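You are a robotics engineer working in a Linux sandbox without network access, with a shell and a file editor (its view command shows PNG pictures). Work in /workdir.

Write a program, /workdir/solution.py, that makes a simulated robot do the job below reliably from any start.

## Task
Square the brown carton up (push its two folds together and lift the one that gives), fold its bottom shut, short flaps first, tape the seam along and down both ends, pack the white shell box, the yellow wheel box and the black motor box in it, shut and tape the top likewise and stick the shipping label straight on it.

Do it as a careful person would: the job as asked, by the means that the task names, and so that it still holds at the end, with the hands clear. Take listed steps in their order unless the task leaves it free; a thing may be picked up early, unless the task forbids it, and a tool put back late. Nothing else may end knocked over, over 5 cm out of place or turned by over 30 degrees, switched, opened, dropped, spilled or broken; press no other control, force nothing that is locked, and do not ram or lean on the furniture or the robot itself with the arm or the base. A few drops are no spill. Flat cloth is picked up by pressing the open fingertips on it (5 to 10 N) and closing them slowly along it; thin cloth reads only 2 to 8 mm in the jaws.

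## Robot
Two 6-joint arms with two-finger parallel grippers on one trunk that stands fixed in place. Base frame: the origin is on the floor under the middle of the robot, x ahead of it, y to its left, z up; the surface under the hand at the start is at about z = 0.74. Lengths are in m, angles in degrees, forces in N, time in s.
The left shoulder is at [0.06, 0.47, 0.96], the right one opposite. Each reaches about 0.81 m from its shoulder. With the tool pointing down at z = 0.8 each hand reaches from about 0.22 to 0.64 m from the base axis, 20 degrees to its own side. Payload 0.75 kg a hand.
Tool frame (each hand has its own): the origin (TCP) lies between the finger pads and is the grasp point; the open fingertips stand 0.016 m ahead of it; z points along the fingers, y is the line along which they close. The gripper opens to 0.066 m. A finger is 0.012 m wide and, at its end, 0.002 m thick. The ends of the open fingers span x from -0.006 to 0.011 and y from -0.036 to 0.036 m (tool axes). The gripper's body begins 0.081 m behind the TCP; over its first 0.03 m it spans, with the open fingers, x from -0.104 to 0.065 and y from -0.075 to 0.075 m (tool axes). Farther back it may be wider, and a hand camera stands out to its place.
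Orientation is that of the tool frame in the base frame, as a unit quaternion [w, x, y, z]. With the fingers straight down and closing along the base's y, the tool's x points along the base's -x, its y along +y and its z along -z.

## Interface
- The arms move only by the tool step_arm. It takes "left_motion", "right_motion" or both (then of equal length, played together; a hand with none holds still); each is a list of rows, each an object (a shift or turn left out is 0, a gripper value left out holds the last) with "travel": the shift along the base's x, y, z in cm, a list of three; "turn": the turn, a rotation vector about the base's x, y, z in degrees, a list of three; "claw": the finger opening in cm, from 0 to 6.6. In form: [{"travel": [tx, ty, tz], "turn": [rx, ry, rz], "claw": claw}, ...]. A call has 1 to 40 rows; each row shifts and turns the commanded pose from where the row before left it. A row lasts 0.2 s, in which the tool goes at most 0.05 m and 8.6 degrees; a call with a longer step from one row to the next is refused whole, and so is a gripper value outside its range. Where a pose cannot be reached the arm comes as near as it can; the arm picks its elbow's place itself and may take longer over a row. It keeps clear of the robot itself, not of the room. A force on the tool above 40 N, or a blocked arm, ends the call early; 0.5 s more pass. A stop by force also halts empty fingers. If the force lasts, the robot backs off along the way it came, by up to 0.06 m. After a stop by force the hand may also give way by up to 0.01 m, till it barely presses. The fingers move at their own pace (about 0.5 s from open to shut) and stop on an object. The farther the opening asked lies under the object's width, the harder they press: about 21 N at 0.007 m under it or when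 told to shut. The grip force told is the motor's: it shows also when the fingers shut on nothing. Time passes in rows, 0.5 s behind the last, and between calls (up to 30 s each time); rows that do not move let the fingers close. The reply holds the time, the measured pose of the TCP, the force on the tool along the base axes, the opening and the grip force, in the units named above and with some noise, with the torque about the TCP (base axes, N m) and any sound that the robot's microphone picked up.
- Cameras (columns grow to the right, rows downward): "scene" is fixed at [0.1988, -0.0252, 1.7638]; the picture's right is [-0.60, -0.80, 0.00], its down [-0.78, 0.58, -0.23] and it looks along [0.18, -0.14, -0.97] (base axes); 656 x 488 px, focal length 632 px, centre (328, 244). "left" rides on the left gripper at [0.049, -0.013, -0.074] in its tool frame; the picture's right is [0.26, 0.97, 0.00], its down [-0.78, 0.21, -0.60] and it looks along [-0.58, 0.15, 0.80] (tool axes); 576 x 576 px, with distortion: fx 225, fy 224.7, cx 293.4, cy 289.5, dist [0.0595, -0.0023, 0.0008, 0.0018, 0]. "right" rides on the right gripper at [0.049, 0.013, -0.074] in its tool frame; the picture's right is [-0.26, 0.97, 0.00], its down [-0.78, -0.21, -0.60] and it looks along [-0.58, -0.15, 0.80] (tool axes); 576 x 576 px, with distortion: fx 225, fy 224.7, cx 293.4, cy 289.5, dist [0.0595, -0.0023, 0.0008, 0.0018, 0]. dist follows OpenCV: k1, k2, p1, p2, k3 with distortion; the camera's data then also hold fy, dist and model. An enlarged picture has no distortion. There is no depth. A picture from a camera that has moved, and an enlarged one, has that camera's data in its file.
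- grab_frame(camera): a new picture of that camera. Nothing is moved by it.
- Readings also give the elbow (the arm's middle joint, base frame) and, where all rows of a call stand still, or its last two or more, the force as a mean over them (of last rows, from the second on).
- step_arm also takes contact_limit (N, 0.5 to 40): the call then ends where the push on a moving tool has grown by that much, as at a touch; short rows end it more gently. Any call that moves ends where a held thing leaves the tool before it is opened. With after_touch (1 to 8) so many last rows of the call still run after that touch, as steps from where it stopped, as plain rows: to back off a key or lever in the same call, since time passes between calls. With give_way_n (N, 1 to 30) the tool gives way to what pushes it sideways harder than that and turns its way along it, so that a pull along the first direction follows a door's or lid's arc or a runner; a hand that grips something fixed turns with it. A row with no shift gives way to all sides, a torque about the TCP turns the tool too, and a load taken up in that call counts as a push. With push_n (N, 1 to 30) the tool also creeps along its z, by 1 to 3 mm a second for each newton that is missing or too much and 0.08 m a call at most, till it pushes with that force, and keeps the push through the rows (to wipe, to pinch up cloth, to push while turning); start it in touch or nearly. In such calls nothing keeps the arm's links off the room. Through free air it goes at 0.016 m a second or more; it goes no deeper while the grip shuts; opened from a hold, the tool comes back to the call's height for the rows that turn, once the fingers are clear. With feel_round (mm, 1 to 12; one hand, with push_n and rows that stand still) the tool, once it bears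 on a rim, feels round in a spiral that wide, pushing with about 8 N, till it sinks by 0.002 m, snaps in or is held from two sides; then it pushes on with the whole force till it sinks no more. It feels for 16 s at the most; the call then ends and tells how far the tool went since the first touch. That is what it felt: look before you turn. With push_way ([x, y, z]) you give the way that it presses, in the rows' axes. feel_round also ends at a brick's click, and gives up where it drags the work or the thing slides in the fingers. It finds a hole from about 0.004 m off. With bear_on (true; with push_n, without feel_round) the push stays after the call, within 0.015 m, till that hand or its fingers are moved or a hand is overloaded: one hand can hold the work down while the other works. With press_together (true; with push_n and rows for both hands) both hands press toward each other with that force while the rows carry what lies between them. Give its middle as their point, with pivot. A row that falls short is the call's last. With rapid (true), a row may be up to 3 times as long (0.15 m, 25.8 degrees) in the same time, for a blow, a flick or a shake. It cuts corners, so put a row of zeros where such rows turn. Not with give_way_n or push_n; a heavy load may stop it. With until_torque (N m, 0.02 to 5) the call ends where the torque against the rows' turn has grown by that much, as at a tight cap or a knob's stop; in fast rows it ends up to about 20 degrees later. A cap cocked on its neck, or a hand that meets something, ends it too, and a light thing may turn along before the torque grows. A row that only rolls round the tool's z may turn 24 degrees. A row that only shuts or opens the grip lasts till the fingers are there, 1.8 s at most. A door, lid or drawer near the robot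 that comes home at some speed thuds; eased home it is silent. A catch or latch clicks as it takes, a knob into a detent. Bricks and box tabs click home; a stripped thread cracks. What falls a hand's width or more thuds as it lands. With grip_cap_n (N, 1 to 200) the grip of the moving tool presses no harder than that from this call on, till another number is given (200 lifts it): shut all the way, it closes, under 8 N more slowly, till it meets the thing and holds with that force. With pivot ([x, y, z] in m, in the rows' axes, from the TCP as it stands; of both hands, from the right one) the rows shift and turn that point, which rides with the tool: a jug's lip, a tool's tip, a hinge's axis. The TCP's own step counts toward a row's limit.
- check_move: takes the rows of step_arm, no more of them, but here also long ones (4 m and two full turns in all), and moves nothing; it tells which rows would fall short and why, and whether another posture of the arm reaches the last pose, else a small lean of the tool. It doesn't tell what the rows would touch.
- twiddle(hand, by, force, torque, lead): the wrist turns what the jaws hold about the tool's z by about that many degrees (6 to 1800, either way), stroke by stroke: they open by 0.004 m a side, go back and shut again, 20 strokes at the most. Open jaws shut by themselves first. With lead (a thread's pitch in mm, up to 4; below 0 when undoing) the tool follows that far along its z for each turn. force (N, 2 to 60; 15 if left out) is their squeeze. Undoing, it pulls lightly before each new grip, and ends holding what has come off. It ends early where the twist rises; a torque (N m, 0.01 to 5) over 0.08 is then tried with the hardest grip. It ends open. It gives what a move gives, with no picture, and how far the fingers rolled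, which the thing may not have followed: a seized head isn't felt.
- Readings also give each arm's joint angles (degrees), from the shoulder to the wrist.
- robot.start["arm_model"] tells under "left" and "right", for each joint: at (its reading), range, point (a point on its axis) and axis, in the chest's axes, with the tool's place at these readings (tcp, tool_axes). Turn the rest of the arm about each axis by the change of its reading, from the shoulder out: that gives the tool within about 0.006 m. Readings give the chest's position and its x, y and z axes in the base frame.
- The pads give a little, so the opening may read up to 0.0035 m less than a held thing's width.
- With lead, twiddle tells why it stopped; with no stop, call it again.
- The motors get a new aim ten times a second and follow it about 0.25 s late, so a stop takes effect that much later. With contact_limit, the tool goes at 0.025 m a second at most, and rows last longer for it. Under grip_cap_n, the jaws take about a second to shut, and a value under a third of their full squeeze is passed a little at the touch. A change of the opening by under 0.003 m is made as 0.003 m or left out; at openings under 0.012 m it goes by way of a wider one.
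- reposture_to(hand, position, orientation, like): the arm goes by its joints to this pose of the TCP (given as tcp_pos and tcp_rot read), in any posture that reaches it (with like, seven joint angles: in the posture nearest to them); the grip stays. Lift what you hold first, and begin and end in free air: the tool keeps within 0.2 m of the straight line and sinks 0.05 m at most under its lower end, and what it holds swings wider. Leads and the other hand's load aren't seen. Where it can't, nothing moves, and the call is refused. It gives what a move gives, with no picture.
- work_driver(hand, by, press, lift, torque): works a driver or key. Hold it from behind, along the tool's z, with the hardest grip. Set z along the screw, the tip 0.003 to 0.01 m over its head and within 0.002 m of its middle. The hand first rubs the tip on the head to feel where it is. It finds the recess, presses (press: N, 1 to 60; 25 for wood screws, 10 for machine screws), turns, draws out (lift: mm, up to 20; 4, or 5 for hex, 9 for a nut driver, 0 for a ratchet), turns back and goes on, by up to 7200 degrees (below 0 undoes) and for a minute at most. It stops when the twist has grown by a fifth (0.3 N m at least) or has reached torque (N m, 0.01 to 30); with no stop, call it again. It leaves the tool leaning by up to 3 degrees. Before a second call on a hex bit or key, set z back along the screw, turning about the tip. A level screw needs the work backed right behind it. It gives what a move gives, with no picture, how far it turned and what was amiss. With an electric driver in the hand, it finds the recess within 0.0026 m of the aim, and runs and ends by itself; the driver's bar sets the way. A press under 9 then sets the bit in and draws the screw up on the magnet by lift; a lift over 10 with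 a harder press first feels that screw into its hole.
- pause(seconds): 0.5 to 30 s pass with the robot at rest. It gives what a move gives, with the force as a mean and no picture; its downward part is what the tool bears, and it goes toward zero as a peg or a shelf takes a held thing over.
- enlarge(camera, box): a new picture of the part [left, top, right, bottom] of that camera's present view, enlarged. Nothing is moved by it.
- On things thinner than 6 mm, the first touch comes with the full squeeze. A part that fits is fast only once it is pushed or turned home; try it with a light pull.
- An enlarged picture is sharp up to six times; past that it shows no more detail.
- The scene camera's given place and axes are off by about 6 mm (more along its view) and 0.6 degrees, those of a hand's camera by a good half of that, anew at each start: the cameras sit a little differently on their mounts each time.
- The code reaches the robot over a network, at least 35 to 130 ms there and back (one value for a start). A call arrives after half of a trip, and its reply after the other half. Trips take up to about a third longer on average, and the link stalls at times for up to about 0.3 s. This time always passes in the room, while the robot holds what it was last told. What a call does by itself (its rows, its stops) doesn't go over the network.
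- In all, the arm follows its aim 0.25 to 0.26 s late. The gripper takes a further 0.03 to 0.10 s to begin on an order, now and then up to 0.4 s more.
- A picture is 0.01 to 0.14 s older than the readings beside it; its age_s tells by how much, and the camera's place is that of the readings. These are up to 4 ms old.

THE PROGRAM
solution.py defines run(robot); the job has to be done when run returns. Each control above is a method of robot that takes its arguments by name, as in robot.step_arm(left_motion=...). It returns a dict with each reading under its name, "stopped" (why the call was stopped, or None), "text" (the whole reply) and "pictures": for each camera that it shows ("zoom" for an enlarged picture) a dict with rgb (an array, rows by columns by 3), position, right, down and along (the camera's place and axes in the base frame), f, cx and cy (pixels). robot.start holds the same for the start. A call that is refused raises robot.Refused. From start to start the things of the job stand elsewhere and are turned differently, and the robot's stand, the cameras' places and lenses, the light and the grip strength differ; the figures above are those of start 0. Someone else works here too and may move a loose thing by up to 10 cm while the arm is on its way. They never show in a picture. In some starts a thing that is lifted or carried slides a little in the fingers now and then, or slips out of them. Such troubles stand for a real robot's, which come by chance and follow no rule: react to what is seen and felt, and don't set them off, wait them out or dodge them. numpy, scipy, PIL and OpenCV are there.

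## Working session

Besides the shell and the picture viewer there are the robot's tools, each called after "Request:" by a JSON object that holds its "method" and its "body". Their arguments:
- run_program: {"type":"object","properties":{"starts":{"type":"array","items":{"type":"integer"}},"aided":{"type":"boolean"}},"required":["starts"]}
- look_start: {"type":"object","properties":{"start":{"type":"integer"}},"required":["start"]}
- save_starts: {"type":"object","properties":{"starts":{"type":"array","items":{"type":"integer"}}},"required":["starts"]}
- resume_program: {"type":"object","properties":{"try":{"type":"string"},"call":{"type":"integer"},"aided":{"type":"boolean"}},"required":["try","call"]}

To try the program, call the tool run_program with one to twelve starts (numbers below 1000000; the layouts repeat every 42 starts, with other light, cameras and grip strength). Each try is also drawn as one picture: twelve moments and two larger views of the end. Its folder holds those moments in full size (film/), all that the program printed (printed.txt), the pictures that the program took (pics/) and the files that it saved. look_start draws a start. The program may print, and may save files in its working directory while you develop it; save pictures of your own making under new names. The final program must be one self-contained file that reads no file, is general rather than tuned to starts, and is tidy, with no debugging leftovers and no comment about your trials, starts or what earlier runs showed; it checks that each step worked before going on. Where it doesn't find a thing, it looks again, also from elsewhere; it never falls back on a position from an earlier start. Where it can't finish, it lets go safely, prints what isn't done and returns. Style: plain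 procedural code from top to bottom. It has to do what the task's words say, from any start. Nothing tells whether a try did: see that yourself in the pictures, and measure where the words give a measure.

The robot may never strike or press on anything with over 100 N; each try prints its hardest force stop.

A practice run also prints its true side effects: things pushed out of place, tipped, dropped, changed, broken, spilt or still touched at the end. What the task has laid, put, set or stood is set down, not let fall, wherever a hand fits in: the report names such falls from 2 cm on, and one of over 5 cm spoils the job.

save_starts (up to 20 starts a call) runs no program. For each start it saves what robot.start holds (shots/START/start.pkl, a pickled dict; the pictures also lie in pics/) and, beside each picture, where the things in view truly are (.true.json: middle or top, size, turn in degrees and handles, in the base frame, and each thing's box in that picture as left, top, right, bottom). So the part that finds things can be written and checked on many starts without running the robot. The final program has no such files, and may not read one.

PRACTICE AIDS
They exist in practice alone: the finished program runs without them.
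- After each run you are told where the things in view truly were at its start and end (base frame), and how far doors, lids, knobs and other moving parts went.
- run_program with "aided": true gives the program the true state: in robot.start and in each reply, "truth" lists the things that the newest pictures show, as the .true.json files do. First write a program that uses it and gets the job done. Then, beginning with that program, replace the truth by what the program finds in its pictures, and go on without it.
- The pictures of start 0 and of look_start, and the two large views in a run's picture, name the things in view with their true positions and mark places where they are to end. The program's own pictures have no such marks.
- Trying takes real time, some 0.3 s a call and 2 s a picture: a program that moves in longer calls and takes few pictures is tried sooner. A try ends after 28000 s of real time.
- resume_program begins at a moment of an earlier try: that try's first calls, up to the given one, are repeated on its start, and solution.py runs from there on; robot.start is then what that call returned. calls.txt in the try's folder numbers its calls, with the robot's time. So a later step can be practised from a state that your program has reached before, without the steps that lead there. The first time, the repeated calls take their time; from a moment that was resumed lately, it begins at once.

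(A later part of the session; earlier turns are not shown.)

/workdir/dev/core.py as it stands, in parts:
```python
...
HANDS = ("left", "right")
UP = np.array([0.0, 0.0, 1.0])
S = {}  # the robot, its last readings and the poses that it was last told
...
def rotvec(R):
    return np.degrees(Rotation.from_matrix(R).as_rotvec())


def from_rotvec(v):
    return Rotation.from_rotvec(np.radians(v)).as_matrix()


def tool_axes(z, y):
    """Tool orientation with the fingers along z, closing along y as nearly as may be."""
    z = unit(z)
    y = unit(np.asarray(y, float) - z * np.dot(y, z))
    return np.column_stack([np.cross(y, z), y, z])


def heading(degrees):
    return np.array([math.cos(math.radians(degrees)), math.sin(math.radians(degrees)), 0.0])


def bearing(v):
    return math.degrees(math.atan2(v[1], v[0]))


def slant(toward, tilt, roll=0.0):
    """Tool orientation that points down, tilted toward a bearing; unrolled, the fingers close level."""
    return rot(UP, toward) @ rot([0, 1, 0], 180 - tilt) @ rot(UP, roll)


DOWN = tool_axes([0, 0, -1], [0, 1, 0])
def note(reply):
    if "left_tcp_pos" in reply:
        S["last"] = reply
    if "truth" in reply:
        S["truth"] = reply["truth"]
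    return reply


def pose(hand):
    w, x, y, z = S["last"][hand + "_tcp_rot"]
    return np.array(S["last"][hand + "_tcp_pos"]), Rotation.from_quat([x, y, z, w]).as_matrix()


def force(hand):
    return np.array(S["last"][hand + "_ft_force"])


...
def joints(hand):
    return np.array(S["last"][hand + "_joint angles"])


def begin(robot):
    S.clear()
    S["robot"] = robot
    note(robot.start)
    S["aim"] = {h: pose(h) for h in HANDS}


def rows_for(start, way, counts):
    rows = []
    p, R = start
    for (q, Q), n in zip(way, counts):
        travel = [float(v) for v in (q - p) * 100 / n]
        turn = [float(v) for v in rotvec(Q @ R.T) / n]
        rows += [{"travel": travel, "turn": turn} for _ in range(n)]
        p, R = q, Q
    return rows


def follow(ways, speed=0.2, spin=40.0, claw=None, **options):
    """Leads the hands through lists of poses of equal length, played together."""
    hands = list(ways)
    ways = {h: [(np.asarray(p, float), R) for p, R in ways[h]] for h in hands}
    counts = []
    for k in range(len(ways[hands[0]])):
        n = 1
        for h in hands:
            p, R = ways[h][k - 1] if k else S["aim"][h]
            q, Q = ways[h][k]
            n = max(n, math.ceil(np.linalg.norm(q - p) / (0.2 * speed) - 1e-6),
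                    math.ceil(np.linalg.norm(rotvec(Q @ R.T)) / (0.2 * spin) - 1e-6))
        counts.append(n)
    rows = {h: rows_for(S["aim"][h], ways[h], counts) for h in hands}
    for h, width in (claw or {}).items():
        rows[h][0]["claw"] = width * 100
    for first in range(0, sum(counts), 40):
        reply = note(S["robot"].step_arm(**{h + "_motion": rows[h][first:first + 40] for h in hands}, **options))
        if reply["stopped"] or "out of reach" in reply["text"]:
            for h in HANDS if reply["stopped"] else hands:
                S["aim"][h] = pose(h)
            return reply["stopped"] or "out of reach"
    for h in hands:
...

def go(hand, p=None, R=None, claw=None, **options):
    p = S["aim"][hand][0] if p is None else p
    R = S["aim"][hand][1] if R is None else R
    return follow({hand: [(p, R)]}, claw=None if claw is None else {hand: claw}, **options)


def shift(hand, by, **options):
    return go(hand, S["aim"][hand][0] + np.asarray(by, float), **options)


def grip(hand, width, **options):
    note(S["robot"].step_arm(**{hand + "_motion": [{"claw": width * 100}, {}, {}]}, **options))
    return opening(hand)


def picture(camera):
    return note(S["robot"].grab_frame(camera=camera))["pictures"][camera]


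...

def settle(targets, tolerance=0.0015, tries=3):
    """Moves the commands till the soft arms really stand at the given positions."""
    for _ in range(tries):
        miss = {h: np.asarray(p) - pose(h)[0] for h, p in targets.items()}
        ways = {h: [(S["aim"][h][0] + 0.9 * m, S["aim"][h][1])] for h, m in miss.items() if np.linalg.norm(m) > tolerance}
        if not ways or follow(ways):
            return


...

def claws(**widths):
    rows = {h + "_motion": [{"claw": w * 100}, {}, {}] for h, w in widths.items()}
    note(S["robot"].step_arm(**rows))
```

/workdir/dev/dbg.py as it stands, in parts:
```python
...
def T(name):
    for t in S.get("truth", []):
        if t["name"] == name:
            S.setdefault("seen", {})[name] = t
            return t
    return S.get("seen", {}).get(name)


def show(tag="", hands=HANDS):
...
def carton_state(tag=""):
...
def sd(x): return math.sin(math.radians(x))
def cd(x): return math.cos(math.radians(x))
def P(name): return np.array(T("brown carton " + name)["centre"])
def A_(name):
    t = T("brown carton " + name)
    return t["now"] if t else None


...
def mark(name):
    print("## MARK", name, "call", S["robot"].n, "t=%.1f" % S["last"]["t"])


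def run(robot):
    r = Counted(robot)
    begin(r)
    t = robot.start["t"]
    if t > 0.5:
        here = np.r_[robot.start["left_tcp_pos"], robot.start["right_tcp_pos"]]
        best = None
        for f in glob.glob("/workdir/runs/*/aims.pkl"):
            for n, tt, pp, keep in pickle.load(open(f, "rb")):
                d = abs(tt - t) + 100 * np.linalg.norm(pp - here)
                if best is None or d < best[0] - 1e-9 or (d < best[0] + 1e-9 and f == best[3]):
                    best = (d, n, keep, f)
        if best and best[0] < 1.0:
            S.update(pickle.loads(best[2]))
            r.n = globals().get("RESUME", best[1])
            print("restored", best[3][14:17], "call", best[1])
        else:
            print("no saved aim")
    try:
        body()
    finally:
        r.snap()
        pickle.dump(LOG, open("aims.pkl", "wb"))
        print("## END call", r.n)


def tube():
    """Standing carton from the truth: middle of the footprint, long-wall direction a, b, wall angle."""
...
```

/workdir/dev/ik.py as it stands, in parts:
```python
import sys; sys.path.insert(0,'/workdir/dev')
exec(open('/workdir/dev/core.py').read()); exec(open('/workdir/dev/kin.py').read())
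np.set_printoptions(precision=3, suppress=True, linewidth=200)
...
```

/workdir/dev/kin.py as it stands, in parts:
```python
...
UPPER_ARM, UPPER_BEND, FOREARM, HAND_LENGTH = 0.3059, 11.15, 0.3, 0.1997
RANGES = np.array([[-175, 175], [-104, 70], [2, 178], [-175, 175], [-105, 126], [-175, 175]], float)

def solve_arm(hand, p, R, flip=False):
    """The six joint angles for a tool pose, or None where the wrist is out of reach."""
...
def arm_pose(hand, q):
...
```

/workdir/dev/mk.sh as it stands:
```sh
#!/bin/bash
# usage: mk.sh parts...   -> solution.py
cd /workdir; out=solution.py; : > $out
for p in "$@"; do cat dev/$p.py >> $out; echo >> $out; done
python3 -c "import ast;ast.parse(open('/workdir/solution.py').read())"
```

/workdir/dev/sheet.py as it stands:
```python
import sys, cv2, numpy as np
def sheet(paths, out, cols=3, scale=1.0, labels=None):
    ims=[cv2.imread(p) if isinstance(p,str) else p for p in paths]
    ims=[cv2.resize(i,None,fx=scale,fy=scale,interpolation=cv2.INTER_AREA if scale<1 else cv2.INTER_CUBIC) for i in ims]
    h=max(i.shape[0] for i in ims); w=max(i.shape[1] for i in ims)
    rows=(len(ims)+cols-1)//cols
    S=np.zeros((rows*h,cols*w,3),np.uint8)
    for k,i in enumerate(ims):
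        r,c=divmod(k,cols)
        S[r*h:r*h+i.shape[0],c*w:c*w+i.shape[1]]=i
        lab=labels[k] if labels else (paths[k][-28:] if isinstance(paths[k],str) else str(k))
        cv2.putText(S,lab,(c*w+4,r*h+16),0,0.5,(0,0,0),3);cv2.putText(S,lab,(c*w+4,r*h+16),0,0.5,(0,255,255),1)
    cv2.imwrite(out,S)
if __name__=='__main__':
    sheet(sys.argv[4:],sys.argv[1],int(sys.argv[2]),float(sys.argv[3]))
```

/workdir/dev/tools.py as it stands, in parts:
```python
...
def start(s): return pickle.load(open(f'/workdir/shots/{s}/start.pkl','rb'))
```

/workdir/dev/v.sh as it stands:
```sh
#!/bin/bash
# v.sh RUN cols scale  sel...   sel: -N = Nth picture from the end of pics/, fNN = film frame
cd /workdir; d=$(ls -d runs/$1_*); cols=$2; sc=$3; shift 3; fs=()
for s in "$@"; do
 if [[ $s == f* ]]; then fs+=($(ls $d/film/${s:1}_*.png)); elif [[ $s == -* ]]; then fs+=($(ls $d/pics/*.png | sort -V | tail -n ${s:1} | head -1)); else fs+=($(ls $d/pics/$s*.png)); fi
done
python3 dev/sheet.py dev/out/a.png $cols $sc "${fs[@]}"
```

```bash
cd /workdir
python3 - <<'E'
s=open('/workdir/dev/core.py').read()
i=s.index('def begin(robot):'); j=s.index('def go(hand')
s=s[:i]+'''def begin(robot):
    S.clear()
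    S["robot"] = robot
    note(robot.start)
    S["aim"] = {h: pose(h) for h in HANDS}
    S["told"] = {h: pose(h) for h in HANDS}
    S["rub"] = {h: np.zeros(6) for h in HANDS}
    S["trim"] = {h: np.zeros(3) for h in HANDS}
    S["bent"] = {h: None for h in HANDS}


def between(start, end, share):
    return start[0] + (end[0] - start[0]) * share, from_rotvec(rotvec(end[1] @ start[1].T) * share) @ start[1]


def command_for(hand, p, R):
    """The pose to ask for, so that the arm gets to the wanted one in spite of its friction and sag."""
    p = p + S["trim"][hand]
    q = solve_arm(hand, p, R)
    if q is None:
        return p, R
    if S["bent"][hand] is not None:
        step = (q - S["bent"][hand] + 180) % 360 - 180
        S["rub"][hand] = np.clip(S["rub"][hand] + step / 0.1, -1, 1)
    S["bent"][hand] = q
    upper, fore = math.cos(math.radians(90 - UPPER_BEND - q[1])), math.cos(math.radians(90 - q[1] - q[2]))
    ahead = R[:, 2] @ heading(q[0] if hand == "right" else -q[0])
    sag = np.array([0, 1.2 * upper + 0.85 * fore + 0.2 * ahead, 0.35 * fore, 0, 0.1 * ahead, 0])
    return arm_pose(hand, q + FRICTION * S["rub"][hand] - sag)


def follow(ways, speed=0.16, spin=36.0, claw=None, **options):
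    """Leads the hands through lists of poses of equal length, played together; tells why it ended early."""
    hands = list(ways)
    ways = {h: [S["aim"][h]] + [(np.asarray(p, float), R) for p, R in ways[h]] for h in hands}
    told = {h: [S["told"][h]] for h in hands}
    for k in range(1, len(ways[hands[0]])):
        n = max(steps(ways[h][k - 1], ways[h][k], 0.2 * speed, 0.2 * spin) for h in hands)
        for i in range(1, n + 1):
            goal = {h: command_for(h, *between(ways[h][k - 1], ways[h][k], i / n)) for h in hands}
            parts = max(steps(told[h][-1], goal[h], 0.049, 8.5) for h in hands)
            for h in hands:
                told[h] += [between(told[h][-1], goal[h], j / parts) for j in range(1, parts + 1)]
    rows = {h: [{"travel": [float(v) for v in (q - p) * 100], "turn": [float(v) for v in rotvec(Q @ R.T)]}
                for (p, R), (q, Q) in zip(told[h], told[h][1:])] for h in hands}
    for h, width in (claw or {}).items():
        rows[h][0]["claw"] = width * 100
    for first in range(0, len(rows[hands[0]]), 40):
        reply = note(S["robot"].step_arm(**{h + "_motion": rows[h][first:first + 40] for h in hands}, **options))
        if reply["stopped"] or "out of reach" in reply["text"]:
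            for h in HANDS if reply["stopped"] else hands:
                S["aim"][h] = S["told"][h] = pose(h)
                S["trim"][h] = np.zeros(3)
            return reply["stopped"] or "out of reach"
    for h in hands:
        S["aim"][h], S["told"][h] = ways[h][-1], told[h][-1]
    return None


def steps(start, end, length, angle):
    return max(1, math.ceil(np.linalg.norm(end[0] - start[0]) / length - 1e-6),
               math.ceil(np.linalg.norm(rotvec(end[1] @ start[1].T)) / angle - 1e-6))


'''+s[j:]
i=s.index('def settle('); j=s.index('def claws(')
s=s[:i]+'''def miss(hand):
    """How far the hand stands from where it is wanted."""
    return pose(hand)[0] - S["aim"][hand][0]


def settle(*hands, tolerance=0.0015, tries=2):
    """In free air: trims the commands till the hands really stand where they are wanted."""
    for _ in range(tries):
        off = [h for h in hands if np.linalg.norm(miss(h)) > tolerance]
        for h in off:
            S["trim"][h] = np.clip(S["trim"][h] - 0.9 * miss(h), -0.025, 0.025)
        if not off or follow({h: [S["aim"][h]] for h in off}):
            return


def reach(hand, p, R=None, **options):
    stopped = go(hand, p, R, **options)
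    if not stopped:
        settle(hand)
    return stopped


'''+s[j:]
open('/workdir/dev/core.py','w').write(s)
s=open('/workdir/dev/kin.py').read()
s=s.replace('RANGES =','FRICTION = np.array([0.18, 0.8, 0.45, 0.21, 0.28, 0.2])  # degrees by which each joint trails its command\nRANGES =')
open('/workdir/dev/kin.py','w').write(s)
s=open('/workdir/dev/dbg.py').read()
s=s.replace('''            S.update(pickle.loads(best[2]))
''','''            old = pickle.loads(best[2])
            if "told" not in old:
                old["told"] = old.pop("aim")
            S.update(old)
''')
open('/workdir/dev/dbg.py','w').write(s)
E
cat > dev/x.py <<'E'
RESUME=83
SIDE={"left":-1,"right":1}
def body():
    picture("scene")
    m,a,b,th=tube(); n=a*sd(th)-b*cd(th)
    W=0.04
    def at(h,ang,tilt=28,r=0.054,lead=0.0):
        out=SIDE[h]*a; H=m+0.108*out+0.917*UP
        R=slant(bearing(-out),tilt,90*SIDE[h])
        o=R[:,1]*np.sign(R[:,1]@out)
        return H+r*(UP*cd(ang)-out*sd(ang))+(0.002-lead)*(UP*sd(ang)+out*cd(ang))-0.016*R[:,2]-W/2*o,R
    follow({h:[(at(h,-10)[0]+0.05*UP,at(h,0)[1])] for h in HANDS},claw={h:W for h in HANDS}); show("above")
    settle(*HANDS); print(S["trim"])
    follow({h:[at(h,-14)] for h in HANDS}); show("ready"); carton_state()
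    def way(h,angs,**k): return [at(h,x,lead=0.008*min(max(x,0)/35,1),**k) for x in angs]
    for angs in ((0,15),(30,),(45,),(60,),(75,),(92,)):
        follow({h:way(h,angs) for h in HANDS},speed=0.08); show(str(angs[-1])); carton_state()
        if abs(tube()[3]-90)>25 or angs[-1]>40 and A_("left bottom flap")<10: picture("scene"); picture("right"); return
    picture("scene"); mark("down")
    for hold in (0,30,90):
        for k in range(hold//30): note(S["robot"].pause(seconds=30))
        carton_state("held %d"%hold)
        follow({h:way(h,(70,45,20,0)) for h in HANDS},speed=0.1); carton_state("released")
        follow({h:way(h,(20,45,70,92)) for h in HANDS},speed=0.1)
    show("end"); carton_state()
E
dev/mk.sh core kin dbg x
```

```text
(no output)
```

Request:
{"method": "resume_program", "body": {"try": "runs/026_start31", "call": 83, "aided": true}}

```text
start 31: the program ran to its end; ended at 277 s after 21 calls; force stops 0; side effects: parcel left bottom is still touched; parcel right bottom is still touched; picture: runs/033_start31/film.png
truly, at the start (base frame, m): brown carton middle [0.342, -0.055, 0.742], turned -103.0 degrees; white shell box middle [0.509, 0.133, 0.774], turned -6.0 degrees; brown carton inside top [0.299, -0.045, 0.818], turned -103.0 degrees; yellow wheel box middle [0.314, 0.252, 0.755], turned -10.0 degrees; black motor box middle [0.267, 0.345, 0.758], turned -62.0 degrees; shipping label middle [0.466, 0.273, 0.815], turned -83.0 degrees; brown carton left wall middle [0.35, -0.02, 0.748], turned to 2.0 degrees (shut 90.0, open 0.0); brown carton left top flap middle [0.433, -0.039, 0.748], turned to 0.0 degrees (shut 90.0, open 0.0); brown carton front top flap middle [0.429, -0.074, 0.742], turned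 to 0.0 degrees (shut 90.0, open 0.0); brown carton left bottom flap middle [0.267, -0.002, 0.748], turned to 0.0 degrees (shut 90.0, open 0.0); brown carton front bottom flap middle [0.256, -0.035, 0.742], turned to 0.0 degrees (shut 90.0, open 0.0); brown carton back wall middle [0.31, -0.201, 0.751], turned to 178.0 degrees (shut 90.0, open 0.0); brown carton back top flap middle [0.396, -0.22, 0.751], turned to 0.0 degrees (shut 90.0, open 0.0); brown carton back bottom flap middle [0.223, -0.182, 0.751], turned to 0.0 degrees (shut 90.0, open 0.0); label feeder middle [0.504, 0.278, 0.777], turned -83.0 degrees; red tape gun middle [0.389, -0.399, 0.769], turned 7.0 degrees
truly, at the end (base frame, m): brown carton middle [0.281, -0.155, 0.866], turned -79.0 degrees; white shell box middle [0.565, 0.133, 0.774], turned -10.0 degrees; brown carton inside top [0.357, -0.141, 0.911], turned -79.0 degrees; yellow wheel box middle [0.314, 0.252, 0.755], turned -10.0 degrees; black motor box middle [0.267, 0.345, 0.758], turned -62.0 degrees; shipping label middle [0.466, 0.273, 0.815], turned -83.0 degrees; brown carton right bottom flap middle [0.372, -0.217, 0.906], turned to 100.5 degrees (shut 90.0, open 0.0); brown carton left bottom flap middle [0.342, -0.072, 0.919], turned to 81.4 degrees (shut 90.0, open 0.0); brown carton front bottom flap middle [0.281, -0.155, 0.955], turned to 0.1 degrees (shut 90.0, open 0.0); brown carton right wall middle [0.378, -0.254, 0.866], turned to 87.4 degrees (shut 90.0, open 0.0); brown carton back bottom flap middle [0.434, -0.133, 0.955], turned to -1.3 degrees (shut 90.0, open 0.0); brown carton left wall middle [0.337, -0.034, 0.866], turned to 87.4 degrees (shut 90.0, open 0.0); brown carton back wall middle [0.433, -0.133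, 0.866], turned to 92.6 degrees (shut 90.0, open 0.0); brown carton right top flap middle [0.378, -0.254, 0.782], turned to -0.0 degrees (shut 90.0, open 0.0); brown carton front top flap middle [0.282, -0.155, 0.778], turned to 0.8 degrees (shut 90.0, open 0.0); brown carton back top flap middle [0.433, -0.134, 0.778], turned to 0.8 degrees (shut 90.0, open 0.0)
truly, parts that move: brown carton left wall turns from 90 (shut) to 0 (open) degrees: 2 at the start, 2 to 87.8 on the way, 87.4 at the end; brown carton left top flap turns from 90 (shut) to 0 (open) degrees: 0 at the start, -1.2 to 0 on the way, -1.1 at the end; brown carton front top flap turns from 90 (shut) to 0 (open) degrees: 0 at the start, 0 to 1.6 on the way, 0.8 at the end; brown carton left bottom flap turns from 90 (shut) to 0 (open) degrees: 0 at the start, 0 to 91.2 on the way, 81.4 at the end; brown carton front bottom flap turns from 90 (shut) to 0 (open) degrees: 0 at the start, 0 to 0.2 on the way, 0.1 at the end; brown carton back wall turns from 90 (shut) to 0 (open) degrees: 178 at the start, 92.2 to 178 on the way, 92.6 at the end; brown carton back top flap turns from 90 (shut) to 0 (open) degrees: 0 at the start, 0 to 2.5 on the way, 0.8 at the end; brown carton back bottom flap turns from 90 (shut) to 0 (open) degrees: 0 at the start, -1.5 to 0.5 on the way, -1.3 at the end
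t=-1.2 rW=86.0 rb=31.2 rt=-0.0
45             t=139.1 | l p=[ 0.34  -0.093  0.986] e=[-1  0 12] r=[-0.8 -1.5 -0.2] F=[-4.5  9.8  0.6] o=0.0407 | r p=[ 0.368 -0.203  0.976] e=[ 4 -1  2] r=[-0.2 -1.8 -0.6] F=[ 0.6 -2.7  4.2] o=0.0399 
     c=[0.281, -0.156, 0.866] yaw=-79.0 tilt=90 bW=93.4 bb=-0.4 bt=0.9 fb=0.1 lW=86.6 lb=41.8 lt=-1.2 rW=86.6 rb=51.4 rt=-0.0
60             t=139.8 | l p=[ 0.341 -0.101  0.978] e=[-1  0 16] r=[-1.5 -2.  -0.1] F=[-6.1 11.5  1.5] o=0.0403 | r p=[ 0.367 -0.196  0.966] e=[ 4 -1  3] r=[-0.4 -1.4 -0.5] F=[ 2.2 -3.   6.3] o=0.0401 
     c=[0.281, -0.156, 0.866] yaw=-79.0 tilt=90 bW=93.1 bb=-0.7 bt=0.6 fb=0.1 ft=1.5 lW=86.9 lb=51.8 rW=86.9 rb=65.8 rt=-0.0
75             t=140.6 | l p=[ 0.342 -0.107  0.965] e=[-1 -2 16] r=[-1.8 -2.1 -0.3] F=[-3.4  4.4  3.1] o=0.0401 | r p=[ 0.365 -0.191  0.952] e=[4 0 4] r=[-0.2 -1.8 -0.4] F=[ 2.5 -1.7  6.3] o=0.0399 
     c=[0.281, -0.156, 0.866] yaw=-79.0 tilt=90 bW=92.4 bb=-1.5 bt=0.7 fb=0.1 ft=1.4 lW=87.5 lb=65.5 rW=87.6 rb=82.4 rt=-0.0
92             t=141.6 | l p=[ 0.342 -0.106  0.948] e=[-1 -2 15] r=[-1.8 -2.  -0.3] F=[ 3.3 -5.4  6.3] o=0.0399 | r p=[ 0.365 -0.189  0.937] e=[3 1 4] r=[-0.2 -1.5 -0.2] F=[1.9 0.2 6. ] o=0.0399 
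     c=[0.28, -0.156, 0.866] yaw=-79.0 tilt=90 bW=92.2 bb=-1.5 bt=0.6 fb=0.1 ft=1.6 lW=87.8 lb=80.4 rW=87.8 rb=100.7 rt=-0.0
## MARK down call 94 t=141.6
    held 0 c=[0.28, -0.156, 0.866] yaw=-79.0 tilt=90 bW=92.2 bb=-1.5 bt=0.6 fb=0.1 ft=1.6 lW=87.8 lb=80.5 rW=87.8 rb=101.1 rt=-0.0
    released c=[0.281, -0.156, 0.866] yaw=-79.0 tilt=90 bW=92.6 bb=-1.5 bt=0.5 fb=0.1 lW=87.4 lb=39.1 lt=-1.2 rW=87.4 rb=50.4 rt=-0.0
    held 30 c=[0.28, -0.157, 0.866] yaw=-79.0 tilt=90 bW=92.2 bb=-1.4 fb=0.1 ft=1.6 lW=87.8 lb=87.6 lt=-1.2 rW=87.8 rb=103.6 rt=-0.0
    released c=[0.281, -0.157, 0.866] yaw=-79.0 tilt=90 bW=92.3 bb=-1.4 fb=0.1 ft=1.2 lW=87.7 lb=51.4 lt=-1.2 rW=87.7 rb=61.6 rt=-0.0
    held 90 c=[0.28, -0.156, 0.866] yaw=-79.0 tilt=90 bW=92.3 bb=-1.3 fb=0.1 ft=1.3 lW=87.7 lb=91.2 lt=-1.1 rW=87.7 rb=106.0 rt=-0.0
    released c=[0.281, -0.156, 0.866] yaw=-79.0 tilt=90 bW=92.4 bb=-1.3 fb=0.1 ft=1.0 lW=87.6 lb=53.8 lt=-1.1 rW=87.6 rb=63.2 rt=-0.0
end            t=277.1 | l p=[ 0.345 -0.107  0.947] e=[ 2 -2 14] r=[-1.7 -1.9 -0.2] F=[ 1.8 -3.5  5. ] o=0.0401 | r p=[ 0.364 -0.191  0.937] e=[3 0 4] r=[-0.3 -1.1 -0.6] F=[ 1.4 -1.8  4.5] o=0.0399 
     c=[0.281, -0.155, 0.866] yaw=-79.0 tilt=90 bW=92.6 bb=-1.3 bt=0.8 fb=0.1 ft=0.8 lW=87.4 lb=81.4 rW=87.4 rb=100.5 rt=-0.0
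## END call 104
```

```bash
cd /workdir
cat > dev/x.py <<'E'
RESUME=104
SIDE={"left":-1,"right":1}
def body():
    picture("scene")
    m,a,b,th=tube()
    follow({h:[(S["aim"][h][0]+0.05*UP+SIDE[h]*0.02*a,S["aim"][h][1]),(S["aim"][h][0]+0.10*UP+SIDE[h]*0.06*a,S["aim"][h][1])] for h in HANDS})
    reach("left",[0.33,0.18,1.05],slant(-50,45)); 
    R=tool_axes(-UP,-b); p=m+0.0735*b+0.98*UP
    follow({"right":[(p+0.05*UP,R)]},claw={"right":0.04}); settle("right"); go("right",p); show("at",["right"]); grip("right",0.0); carton_state()
    M=np.array([0.38,-0.11,0]); b2=np.array([0,-1.,0])
    shift("right",[0,0,0.012]); go("right",M+0.0735*b2+0.992*UP,tool_axes(-UP,-b2),spin=25,speed=0.08); shift("right",[0,0,-0.014]); grip("right",0.04)
    go("right",M+0.12*b2+1.06*UP); picture("scene"); carton_state(); mark("turned")
    m,a,b,th=tube(); X=-a; Y=-b
    Wd={"left":0.066,"right":0.035}
    def at(h,ang,r=0.057,lead=0.0,roll=20):
        out=Y if h=="left" else -Y; H=m+0.072*out+0.917*UP+X*(-0.02 if h=="left" else 0.03)
        R=slant(bearing(X)-50,45,roll) if h=="left" else slant(bearing(Y),32,90)
        o=R[:,1]*np.sign(R[:,1]@out)
        return H+r*(UP*cd(ang)-out*sd(ang))+(0.002-lead)*(UP*sd(ang)+out*cd(ang))-0.016*R[:,2]-Wd[h]/2*o,R
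    R=at("left",0)[1]; sg=1 if (R[:,1]*np.sign(R[:,1]@Y))[2]<0 else -1
    print("sg",sg,at("right",0)[1][:,0])
    def way(h,angs,**k): return [at(h,x,lead=0.008*min(max(x,0)/35,1),roll=sg*20,**k) for x in angs]
    follow({h:[(way(h,[-14])[0][0]+0.05*UP,way(h,[0])[0][1])] for h in HANDS},claw=Wd); show("above"); settle(*HANDS)
    follow({h:way(h,[-14]) for h in HANDS}); show("ready"); carton_state()
    for angs in ((0,15),(30,),(45,),(60,),(75,),(90,)):
        follow({h:way(h,angs) for h in HANDS},speed=0.08); show(str(angs[-1])); carton_state()
        if angs[-1] in (30,90): picture("scene"); picture("right")
        if abs(tube()[3]-90)>25: picture("scene"); picture("right"); return
E
dev/mk.sh core kin dbg x
```

```text
(no output)
```

Request:
{"method": "resume_program", "body": {"try": "runs/033_start31", "call": 104, "aided": true}}

```text
start 31: the program ran to its end; ended at 314 s after 29 calls; force stops 3, the hardest at 40 N; side effects: parcel back bottom is still touched; parcel front bottom is still touched; picture: runs/034_start31/film.png
truly, at the start (base frame, m): brown carton middle [0.342, -0.055, 0.742], turned -103.0 degrees; white shell box middle [0.509, 0.133, 0.774], turned -6.0 degrees; brown carton inside top [0.299, -0.045, 0.818], turned -103.0 degrees; yellow wheel box middle [0.314, 0.252, 0.755], turned -10.0 degrees; black motor box middle [0.267, 0.345, 0.758], turned -62.0 degrees; shipping label middle [0.466, 0.273, 0.815], turned -83.0 degrees; brown carton left wall middle [0.35, -0.02, 0.748], turned to 2.0 degrees (shut 90.0, open 0.0); brown carton left top flap middle [0.433, -0.039, 0.748], turned to 0.0 degrees (shut 90.0, open 0.0); brown carton front top flap middle [0.429, -0.074, 0.742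], turned to 0.0 degrees (shut 90.0, open 0.0); brown carton left bottom flap middle [0.267, -0.002, 0.748], turned to 0.0 degrees (shut 90.0, open 0.0); brown carton front bottom flap middle [0.256, -0.035, 0.742], turned to 0.0 degrees (shut 90.0, open 0.0); brown carton back wall middle [0.31, -0.201, 0.751], turned to 178.0 degrees (shut 90.0, open 0.0); brown carton back top flap middle [0.396, -0.22, 0.751], turned to 0.0 degrees (shut 90.0, open 0.0); brown carton back bottom flap middle [0.223, -0.182, 0.751], turned to 0.0 degrees (shut 90.0, open 0.0); label feeder middle [0.504, 0.278, 0.777], turned -83.0 degrees; red tape gun middle [0.389, -0.399, 0.769], turned 7.0 degrees
truly, at the end (base frame, m): brown carton middle [0.373, -0.093, 0.866], turned -143.0 degrees; white shell box middle [0.565, 0.133, 0.774], turned -10.0 degrees; brown carton inside top [0.42, -0.154, 0.911], turned -143.0 degrees; yellow wheel box middle [0.314, 0.252, 0.755], turned -10.0 degrees; black motor box middle [0.267, 0.345, 0.758], turned -62.0 degrees; shipping label middle [0.466, 0.273, 0.815], turned -83.0 degrees; brown carton front bottom flap middle [0.375, -0.096, 0.955], turned to 5.0 degrees (shut 90.0, open 0.0); brown carton back bottom flap middle [0.465, -0.213, 0.955], turned to 3.8 degrees (shut 90.0, open 0.0); brown carton left bottom flap middle [0.485, -0.106, 0.936], turned to 54.1 degrees (shut 90.0, open 0.0); brown carton back wall middle [0.467, -0.215, 0.866], turned to 89.7 degrees (shut 90.0, open 0.0); brown carton right bottom flap middle [0.358, -0.201, 0.93], turned to 63.1 degrees (shut 90.0, open 0.0); brown carton left wall middle [0.509, -0.087, 0.866], turned to 90.3 degrees (shut 90.0, open 0.0); brown carton right wall middle [0.331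, -0.221, 0.866], turned to 90.3 degrees (shut 90.0, open 0.0); brown carton back top flap middle [0.466, -0.214, 0.778], turned to 2.1 degrees (shut 90.0, open 0.0); brown carton front top flap middle [0.373, -0.092, 0.778], turned to -1.4 degrees (shut 90.0, open 0.0); brown carton left top flap middle [0.51, -0.086, 0.782], turned to -1.0 degrees (shut 90.0, open 0.0)
truly, parts that move: brown carton left wall turns from 90 (shut) to 0 (open) degrees: 2 at the start, 2 to 90.3 on the way, 90.3 at the end; brown carton left top flap turns from 90 (shut) to 0 (open) degrees: 0 at the start, -1.2 to 0 on the way, -1 at the end; brown carton front top flap turns from 90 (shut) to 0 (open) degrees: 0 at the start, -1.4 to 1.6 on the way, -1.4 at the end; brown carton left bottom flap turns from 90 (shut) to 0 (open) degrees: 0 at the start, 0 to 91.2 on the way, 54.1 at the end; brown carton front bottom flap turns from 90 (shut) to 0 (open) degrees: 0 at the start, 0 to 5 on the way, 5 at the end; brown carton back wall turns from 90 (shut) to 0 (open) degrees: 178 at the start, 89.7 to 178 on the way, 89.7 at the end; brown carton back top flap turns from 90 (shut) to 0 (open) degrees: 0 at the start, 0 to 7.3 on the way, 2.1 at the end; brown carton back bottom flap turns from 90 (shut) to 0 (open) degrees: 0 at the start, -2.1 to 5.1 on the way, 3.8 at the end
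 o=0.0393 stopped in row 2 (left hand): the force on the tool passed its limit at 40 N (the readings are from after the stop); the commanded pose is now the measured one
     c=[0.406, -0.05, 0.866] yaw=-169.0 tilt=90 bW=90.7 bb=3.3 bt=2.4 fb=3.5 ft=-0.7 lW=89.3 lb=53.8 rW=89.3 rb=63.2 rt=-0.0
45             t=308.3 | l p=[ 0.353 -0.098  0.994] e=[-1  7 22] r=[-1.6  0.6  1.8] F=[-16.9  33.3   2.6] o=0.0659 | r p=[ 0.478 -0.184  0.993] e=[ 46 -54  17] r=[-1.7 -5.7 -5.3] F=[  9.2 -31.9   8.3] o=0.0384 
     c=[0.395, -0.062, 0.866] yaw=-159.0 tilt=90 bW=90.5 bb=5.1 bt=5.9 fb=4.1 ft=-0.5 lW=89.5 lb=53.9 lt=-1.1 rW=89.5 rb=63.2
  !! call 129 stopped in row 1 (right hand): the arm was blocked (hand on something outside); the commanded pose is now the measured one
60             t=309.4 | l p=[ 0.354 -0.105  0.993] e=[0 0 0] r=[0. 0. 0.] F=[-0.1 -1.3  2.9] o=0.0659 | r p=[ 0.488 -0.191  0.993] e=[0 0 0] r=[0. 0. 0.] F=[-0.5 -2.8  0.4] o=0.0357 stopped in row 1 (right hand): the arm was blocked (hand on something outside); the commanded pose is now the measured one
     c=[0.397, -0.069, 0.867] yaw=-156.0 tilt=90 bW=90.5 bb=4.9 bt=7.3 fb=3.9 ft=-1.4 lW=89.5 lb=54.0 lt=-1.1 rW=89.5 rb=63.2
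  !! call 130 stopped in row 7 (right hand): the force on the tool passed its limit at 40 N (the readings are from after the stop); the commanded pose is now the measured one
75             t=311.5 | l p=[ 0.355 -0.112  0.988] e=[0 0 0] r=[0. 0. 0.] F=[ 1.8 -6.2  2.1] o=0.0659 | r p=[ 0.494 -0.193  0.982] e=[0 0 0] r=[0. 0. 0.] F=[8.  0.3 1.4] o=0.0355 stopped in row 7 (right hand): the force on the tool passed its limit at 40 N (the readings are from after the stop); the commanded pose is now the measured one
     c=[0.375, -0.09, 0.867] yaw=-144.0 tilt=90 bW=89.7 bb=3.8 bt=3.2 fb=4.9 ft=-1.1 lW=90.3 lb=54.1 lt=-1.1 rW=90.3 rb=63.1
  !! call 131 stopped in row 7 (right hand): the force on the tool passed its limit at 40 N (the readings are from after the stop); the commanded pose is now the measured one
90             t=313.7 | l p=[ 0.355 -0.112  0.988] e=[0 0 0] r=[0. 0. 0.] F=[0.6 0.  1.4] o=0.0659 | r p=[ 0.495 -0.192  0.977] e=[0 0 0] r=[0. 0. 0.] F=[ 1.2 -0.8  0.6] o=0.0389 stopped in row 7 (right hand): the force on the tool passed its limit at 40 N (the readings are from after the stop); the commanded pose is now the measured one
     c=[0.373, -0.093, 0.866] yaw=-143.0 tilt=90 bW=89.7 bb=3.8 bt=2.1 fb=5.0 ft=-1.4 lW=90.3 lb=54.1 lt=-1.0 rW=90.3 rb=63.1
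## END call 133
```

```bash
cd /workdir; cut -c1-200 runs/034_*/printed.txt | head -14; dev/v.sh 034 2 1 -4 -3 -2 -1
```

```text
restored 033 call 104
at             t=287.8 | r p=[ 0.427 -0.132  0.976] e=[ 1 -2 -4] r=[ 0.5 -0.1  0.1] F=[3.7 4.  3. ] o=0.0399 
     c=[0.279, -0.161, 0.866] yaw=-77.0 tilt=90 bW=92.8 bb=0.2 bt=0.4 fb=0.1 lW=87.2 lb=53.8 lt=-1.1 rW=87.2 rb=63.2 rt=-0.0
     c=[0.397, -0.038, 0.866] yaw=-175.0 tilt=90 bW=92.5 bb=0.8 bt=0.3 fb=0.1 lW=87.5 lb=53.6 lt=-1.1 rW=87.5 rb=63.0 rt=-0.0
## MARK turned call 119 t=298.0
sg -1 [-0.996 -0.087 -0.   ]
above          t=300.3 | l p=[ 0.346 -0.043  1.041] e=[-3  2  0] r=[-1.1 -1.1 -0.8] F=[-1.8  7.6 -2.2] o=0.0659 | r p=[ 0.436 -0.191  1.044] e=[-1 -2 -1] r=[-0.7 -0.9 -0.4] F=[-2.3 -0.9 -0.6] o=0.0355
ready          t=302.9 | l p=[ 0.351 -0.045  0.994] e=[2 0 3] r=[-1.1 -1.1 -0.2] F=[ 1.1 -2.1  2.6] o=0.0659 | r p=[ 0.437 -0.189  0.995] e=[-1  1  1] r=[-0.5 -0.9 -0.4] F=[1.2 0.2 2.2] o=0.0355 
     c=[0.397, -0.038, 0.866] yaw=-175.0 tilt=90 bW=92.5 bb=0.8 bt=0.3 fb=0.1 ft=1.1 lW=87.5 lb=53.6 lt=-1.1 rW=87.5 rb=63.0
15             t=304.1 | l p=[ 0.355 -0.071  0.993] e=[4 6 2] r=[-0.2 -0.5  0.5] F=[-9.5 24.6  1.4] o=0.0659 | r p=[ 0.448 -0.174  0.996] e=[ 13 -16   1] r=[-2.1 -2.8 -1.7] F=[ -2.1 -18.6   3.1] o=0.0
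     c=[0.4, -0.038, 0.866] yaw=-173.0 tilt=90 bW=90.5 bb=5.0 bt=0.4 fb=4.0 ft=0.7 lW=89.5 lb=53.7 rW=89.5 rb=63.2 rt=-0.0
  !! call 125 stopped in row 2 (left hand): the force on the tool passed its limit at 40 N (the readings are from after the stop); the commanded pose is now the measured one
30             t=306.1 | l p=[ 0.362 -0.082  0.994] e=[0 0 0] r=[0. 0. 0.] F=[ 1.4 -1.3  1. ] o=0.0659 | r p=[ 0.465 -0.183  0.995] e=[0 0 0] r=[0. 0. 0.] F=[0.  0.1 0.1] o=0.0393 stopped in row 2 (le
     c=[0.406, -0.05, 0.866] yaw=-169.0 tilt=90 bW=90.7 bb=3.3 bt=2.4 fb=3.5 ft=-0.7 lW=89.3 lb=53.8 rW=89.3 rb=63.2 rt=-0.0
```

View /workdir/dev/out/a.png

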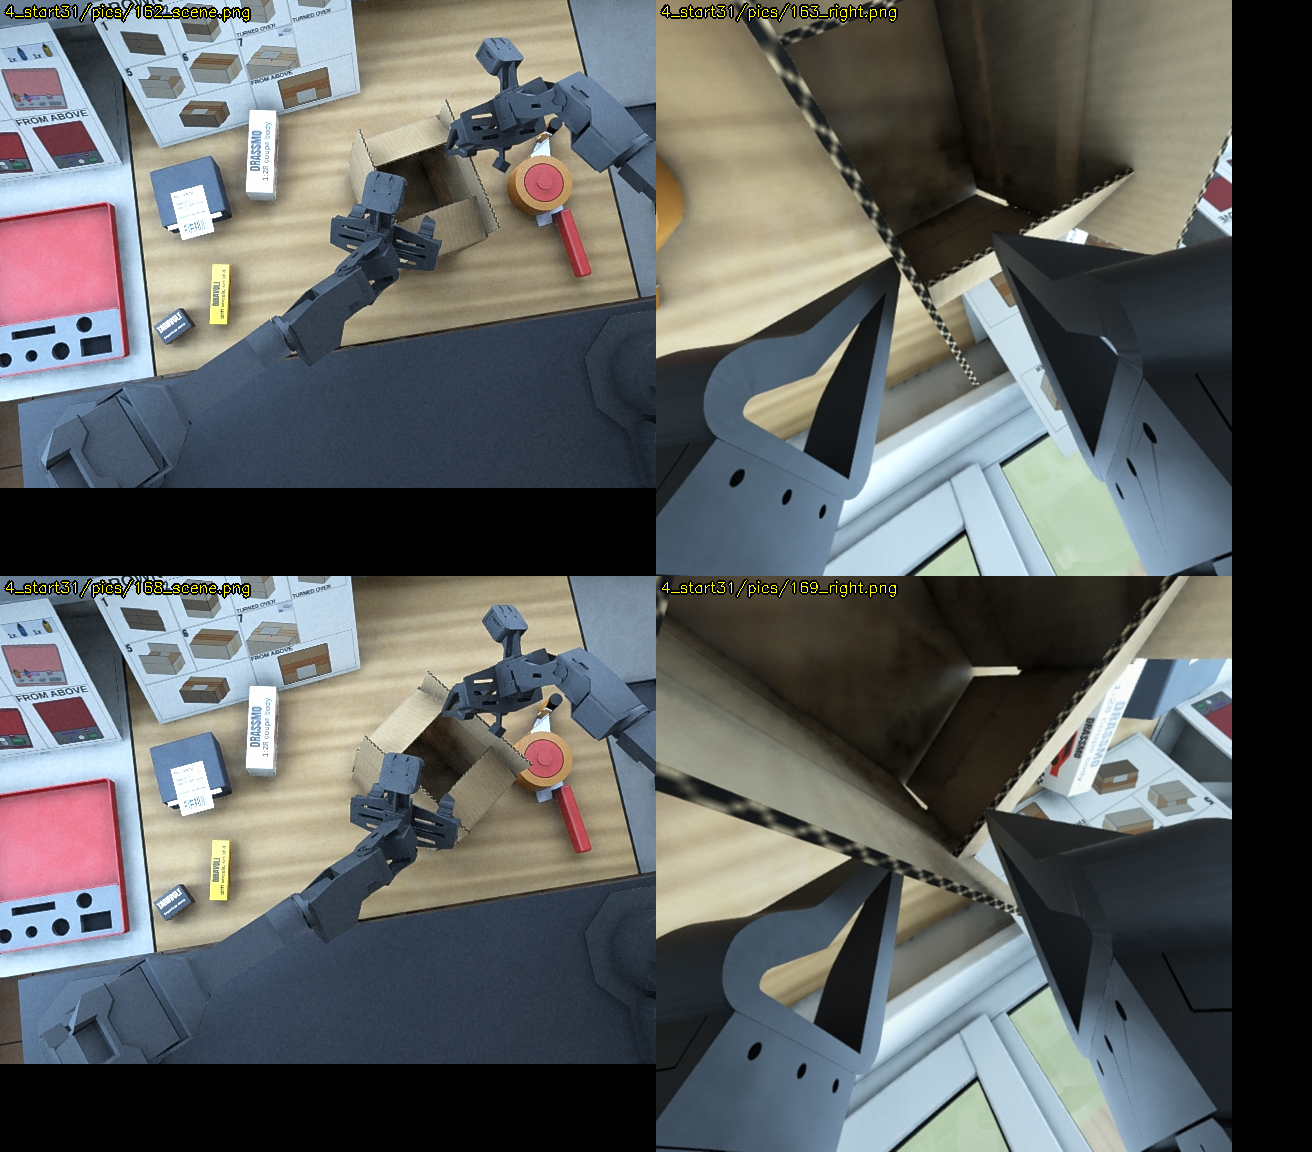

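```bash
cd /workdir
cat > dev/x.py <<'E'
RESUME=89
def body():
    picture("scene")
    m,a,b,th=tube(); H=m+0.108*a+0.917*UP; out=a; W=0.04
    def at(ang,tilt=15,r=0.054,lead=0.0,outer=1):
        R=slant(bearing(-out),tilt,90)
        o=R[:,1]*np.sign(R[:,1]@out)*outer
        return H+r*(UP*cd(ang)-out*sd(ang))+(0.002-lead)*(UP*sd(ang)+out*cd(ang))-0.016*R[:,2]-W/2*o,R
    def pull(x,z=0.035):
        R=slant(bearing(-out),0,90)
        return H+x*out+(z+0.016)*UP+W/2*out,R
    def st(t):
        picture("scene") if A_("right bottom flap") is None else 0
        print(t,"rb",A_("right bottom flap"),"lb",A_("left bottom flap"),"th",tube()[3],"F",force("right"),"miss",(miss("right")*1000).round())
    grip("right",W); reach("right",*at(-12))
    def fold(top): follow({"right":[at(x,lead=0.016*min(max(x,0)/20,1)) for x in list(range(0,top,15))+[top]]},speed=0.08); st("folded %d"%top)
    def off(): shift("right",0.02*out+0.09*UP); st("  free")
    def reopen(x):
        follow({"right":[(pull(-0.07)[0]+0.05*UP,pull(0)[1]),pull(-0.075,0.02),pull(-0.04,0.035),pull(x,0.05)]},speed=0.08); st("opened")
        follow({"right":[pull(x-0.025,0.05),pull(x-0.03,0.09)]},speed=0.08); st("  free")
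    fold(90); off()
    reopen(0.003)
    reopen(0.015)
    follow({"right":[(at(-25)[0]+0.04*UP,at(0)[1]),at(-20)]}); fold(90)
    grip("right",0.0); R=slant(bearing(-out),0,180)
    follow({"right":[(H-0.05*out+0.09*UP,at(0)[1]),(H-0.045*out+0.09*UP,R)]}); st("  free")
    for x,z in ((0.045,0.0),(0.04,-0.02),(0.03,-0.03),(0.02,-0.035)):
        go("right",H-x*out+(z+0.016)*UP,speed=0.08); st("deep %g"%z)
    picture("scene"); picture("right")
    note(S["robot"].pause(seconds=30)); st("held")
    go("right",H-0.04*out+0.1*UP); st("  free"); mark("over")
E
dev/mk.sh core kin dbg x
```

```text
(no output)
```

Request:
{"method": "resume_program", "body": {"try": "runs/029_start31", "call": 89, "aided": true}}

```text
start 31: the program ran to its end; ended at 207 s after 23 calls; force stops 1, the hardest at 45 N; side effects: parcel left bottom is still touched; picture: runs/035_start31/film.png
truly, at the start (base frame, m): brown carton middle [0.342, -0.055, 0.742], turned -103.0 degrees; white shell box middle [0.509, 0.133, 0.774], turned -6.0 degrees; brown carton inside top [0.299, -0.045, 0.818], turned -103.0 degrees; yellow wheel box middle [0.314, 0.252, 0.755], turned -10.0 degrees; black motor box middle [0.267, 0.345, 0.758], turned -62.0 degrees; shipping label middle [0.466, 0.273, 0.815], turned -83.0 degrees; brown carton left wall middle [0.35, -0.02, 0.748], turned to 2.0 degrees (shut 90.0, open 0.0); brown carton left top flap middle [0.433, -0.039, 0.748], turned to 0.0 degrees (shut 90.0, open 0.0); brown carton front top flap middle [0.429, -0.074, 0.742], turned to 0.0 degrees (shut 90.0, open 0.0); brown carton left bottom flap middle [0.267, -0.002, 0.748], turned to 0.0 degrees (shut 90.0, open 0.0); brown carton front bottom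 flap middle [0.256, -0.035, 0.742], turned to 0.0 degrees (shut 90.0, open 0.0); brown carton back wall middle [0.31, -0.201, 0.751], turned to 178.0 degrees (shut 90.0, open 0.0); brown carton back top flap middle [0.396, -0.22, 0.751], turned to 0.0 degrees (shut 90.0, open 0.0); brown carton back bottom flap middle [0.223, -0.182, 0.751], turned to 0.0 degrees (shut 90.0, open 0.0); label feeder middle [0.504, 0.278, 0.777], turned -83.0 degrees; red tape gun middle [0.389, -0.399, 0.769], turned 7.0 degrees
truly, at the end (base frame, m): brown carton middle [0.294, -0.165, 0.87], turned -76.0 degrees; white shell box middle [0.565, 0.133, 0.774], turned -10.0 degrees; brown carton inside top [0.367, -0.146, 0.916], turned -76.0 degrees; yellow wheel box middle [0.314, 0.252, 0.755], turned -10.0 degrees; black motor box middle [0.267, 0.345, 0.758], turned -62.0 degrees; shipping label middle [0.466, 0.273, 0.815], turned -83.0 degrees; brown carton left bottom flap middle [0.339, -0.035, 0.956], turned to -12.3 degrees (shut 90.0, open 0.0); brown carton right bottom flap middle [0.39, -0.227, 0.937], turned to 60.3 degrees (shut 90.0, open 0.0); brown carton front bottom flap middle [0.293, -0.166, 0.959], turned to -0.3 degrees (shut 90.0, open 0.0); brown carton left wall middle [0.341, -0.042, 0.872], turned to 86.4 degrees (shut 90.0, open 0.0); brown carton back bottom flap middle [0.445, -0.136, 0.961], turned to -1.4 degrees (shut 90.0, open 0.0); brown carton right wall middle [0.397, -0.259, 0.871], turned to 86.4 degrees (shut 90.0, open 0.0); brown carton back wall middle [0.444, -0.136, 0.872], turned to 93.6 degrees (shut 90.0, open 0.0); brown carton left top flap middle [0.342, -0.041, 0.787], turned to -1.1 degrees (shut 90.0, open 0.0); brown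 carton right top flap middle [0.398, -0.258, 0.786], turned to -0.0 degrees (shut 90.0, open 0.0); brown carton front top flap middle [0.295, -0.165, 0.782], turned to 1.0 degrees (shut 90.0, open 0.0)
truly, parts that move: brown carton left wall turns from 90 (shut) to 0 (open) degrees: 2 at the start, 2 to 88.9 on the way, 86.4 at the end; brown carton left top flap turns from 90 (shut) to 0 (open) degrees: 0 at the start, -1.2 to 0 on the way, -1.1 at the end; brown carton front top flap turns from 90 (shut) to 0 (open) degrees: 0 at the start, -3.9 to 1.3 on the way, 1 at the end; brown carton left bottom flap turns from 90 (shut) to 0 (open) degrees: 0 at the start, -16.5 to 0 on the way, -12.3 at the end; brown carton front bottom flap turns from 90 (shut) to 0 (open) degrees: 0 at the start, -0.4 to 0.2 on the way, -0.3 at the end; brown carton back wall turns from 90 (shut) to 0 (open) degrees: 178 at the start, 91.1 to 178 on the way, 93.6 at the end; brown carton back top flap turns from 90 (shut) to 0 (open) degrees: 0 at the start, 0 to 3.8 on the way, 1 at the end; brown carton back bottom flap turns from 90 (shut) to 0 (open) degrees: 0 at the start, -12 to 0.5 on the way, -1.4 at the end
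restored 030 call 90
  !! call 95 stopped in row 9 (right hand): the force on the tool passed its limit at 45 N (the readings are from after the stop); the commanded pose is now the measured one
folded 90 rb 62.7 lb -3.6 th 84.0 F [-2.1 -1.4  3.8] miss [0. 0. 0.]
  free rb 30.0 lb -6.0 th 83.7 F [-0.1  0.3 -3. ] miss [1. 2. 5.]
opened rb -3.9 lb -11.0 th 83.5 F [4.8 6.8 0. ] miss [0. 5. 5.]
  free rb 9.2 lb -7.7 th 83.2 F [ 1.2 -0.1 -2.9] miss [ 2. -0.  7.]
opened rb -19.3 lb -10.6 th 83.6 F [ 5.8  5.3 -0.6] miss [-1.  3.  5.]
  free rb -7.1 lb -7.5 th 83.3 F [ 1.5 -0.2 -3.3] miss [1. 2. 7.]
folded 90 rb 72.7 lb -9.2 th 84.4 F [ 1.5 -5.5 29.9] miss [ 7. -2. 29.]
  free rb 42.6 lb -7.6 th 84.7 F [-5.5 -4.5 -1.9] miss [1. 1. 7.]
deep 0 rb 74.9 lb -10.8 th 86.5 F [-1.8  1.4 11.7] miss [-0.  3. 13.]
deep -0.02 rb 97.0 lb -11.7 th 87.4 F [-3.1  4.5 13.2] miss [-2.  6. 13.]
deep -0.03 rb 101.9 lb -12.4 th 87.4 F [-0.1 15.  27.2] miss [-3. 14. 20.]
deep -0.035 rb 100.5 lb -15.1 th 87.4 F [-0.6 15.8 20.8] miss [-4. 18. 28.]
held rb 100.7 lb -16.5 th 87.4 F [-3.4  9.5 20.5] miss [-3. 14. 28.]
  free rb 60.3 lb -12.3 th 86.4 F [-0.3  0.1 -3.4] miss [ 0. -1.  5.]
## MARK over call 112 t=207.5
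## END call 112
```

```bash
cd /workdir
cat > dev/x.py <<'E'
def sync(h,p,R):
    q=solve_arm(h,p,R); q0=joints(h)[[0,1,3,4,5,6]]
    w=Rotation.from_matrix(R).as_quat()
    note(S["robot"].reposture_to(hand=h,position=[float(v) for v in p],orientation=[float(v) for v in (w[3],w[0],w[1],w[2])]))
    S["aim"][h]=S["told"][h]=(np.array(p),R); S["trim"][h]=np.zeros(3); S["bent"][h]=q; S["rub"][h]=np.sign(q-q0)
def body():
    sync("left",np.array([0.33,0.2,0.98]),DOWN); sync("right",np.array([0.33,-0.28,0.98]),DOWN); show("sync")
    follow({"left":[([0.30,0.25,0.93],DOWN)],"right":[([0.31,-0.2,0.9],DOWN)]},claw={"left":0,"right":0}); show("free")
    picture("scene")
    def C(): return np.array(T("brown carton")["centre"])
    def drag(R,tag,hold):
        tip=P("back wall").copy()+[0,0.02,0]; tip[2]=0.753
        p=tip-0.016*R[:,2]
        go("right",p+0.03*UP,R); base=[]
        for d in (0.02,-0.02): shift("right",[0,d,0],speed=0.03); base.append(force("right"))
        go("right",p-0.022*UP,speed=0.06); c=C(); p0=pose("right")[0]; print(tag,"press",force("right"),(miss("right")*1000).round(),p0)
        for d,f0 in zip((0.05,-0.07),base):
            shift("right",[0,d,0],speed=0.03); print("   hand",((pose("right")[0]-p0)*1000).round(),"carton",((C()-c)*1000).round(),T("brown carton")["yaw"],"F",force("right")-f0,"miss",(miss("right")*1000).round())
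        shift("right",[0,0.02,0],speed=0.05); shift("right",[0,0,0.05])
    drag(DOWN,"vertical",0)
    drag(slant(60,55),"tilt55",0)
    drag(slant(60,45,90),"tilt45 roll90",0)
    R=slant(-60,35); tip=P("left wall").copy(); tip[2]=0.75
    go("left",tip-0.016*R[:,2]+0.04*UP,R,claw=0.066); shift("left",[0,0,-0.09],speed=0.06); show("hold",["left"])
    drag(DOWN,"vertical",1)
    drag(slant(60,55),"tilt55",1)
    drag(slant(60,45,90),"tilt45 roll90",1)
    shift("left",[0,0,0.12])
    Rr=tool_axes([0,0,-1],[0,1,0])
    go("right",[0.36,-0.12,0.93],Rr,claw=0.066)
    Rl=slant(-90,80); follow({"left":[([0.36,0.12,0.98],Rl)]}); picture("left")
    go("right",R=tool_axes([0,0,-1],[-1,0,0])); picture("left")
E
dev/mk.sh core kin dbg x
```

```text
(no output)
```

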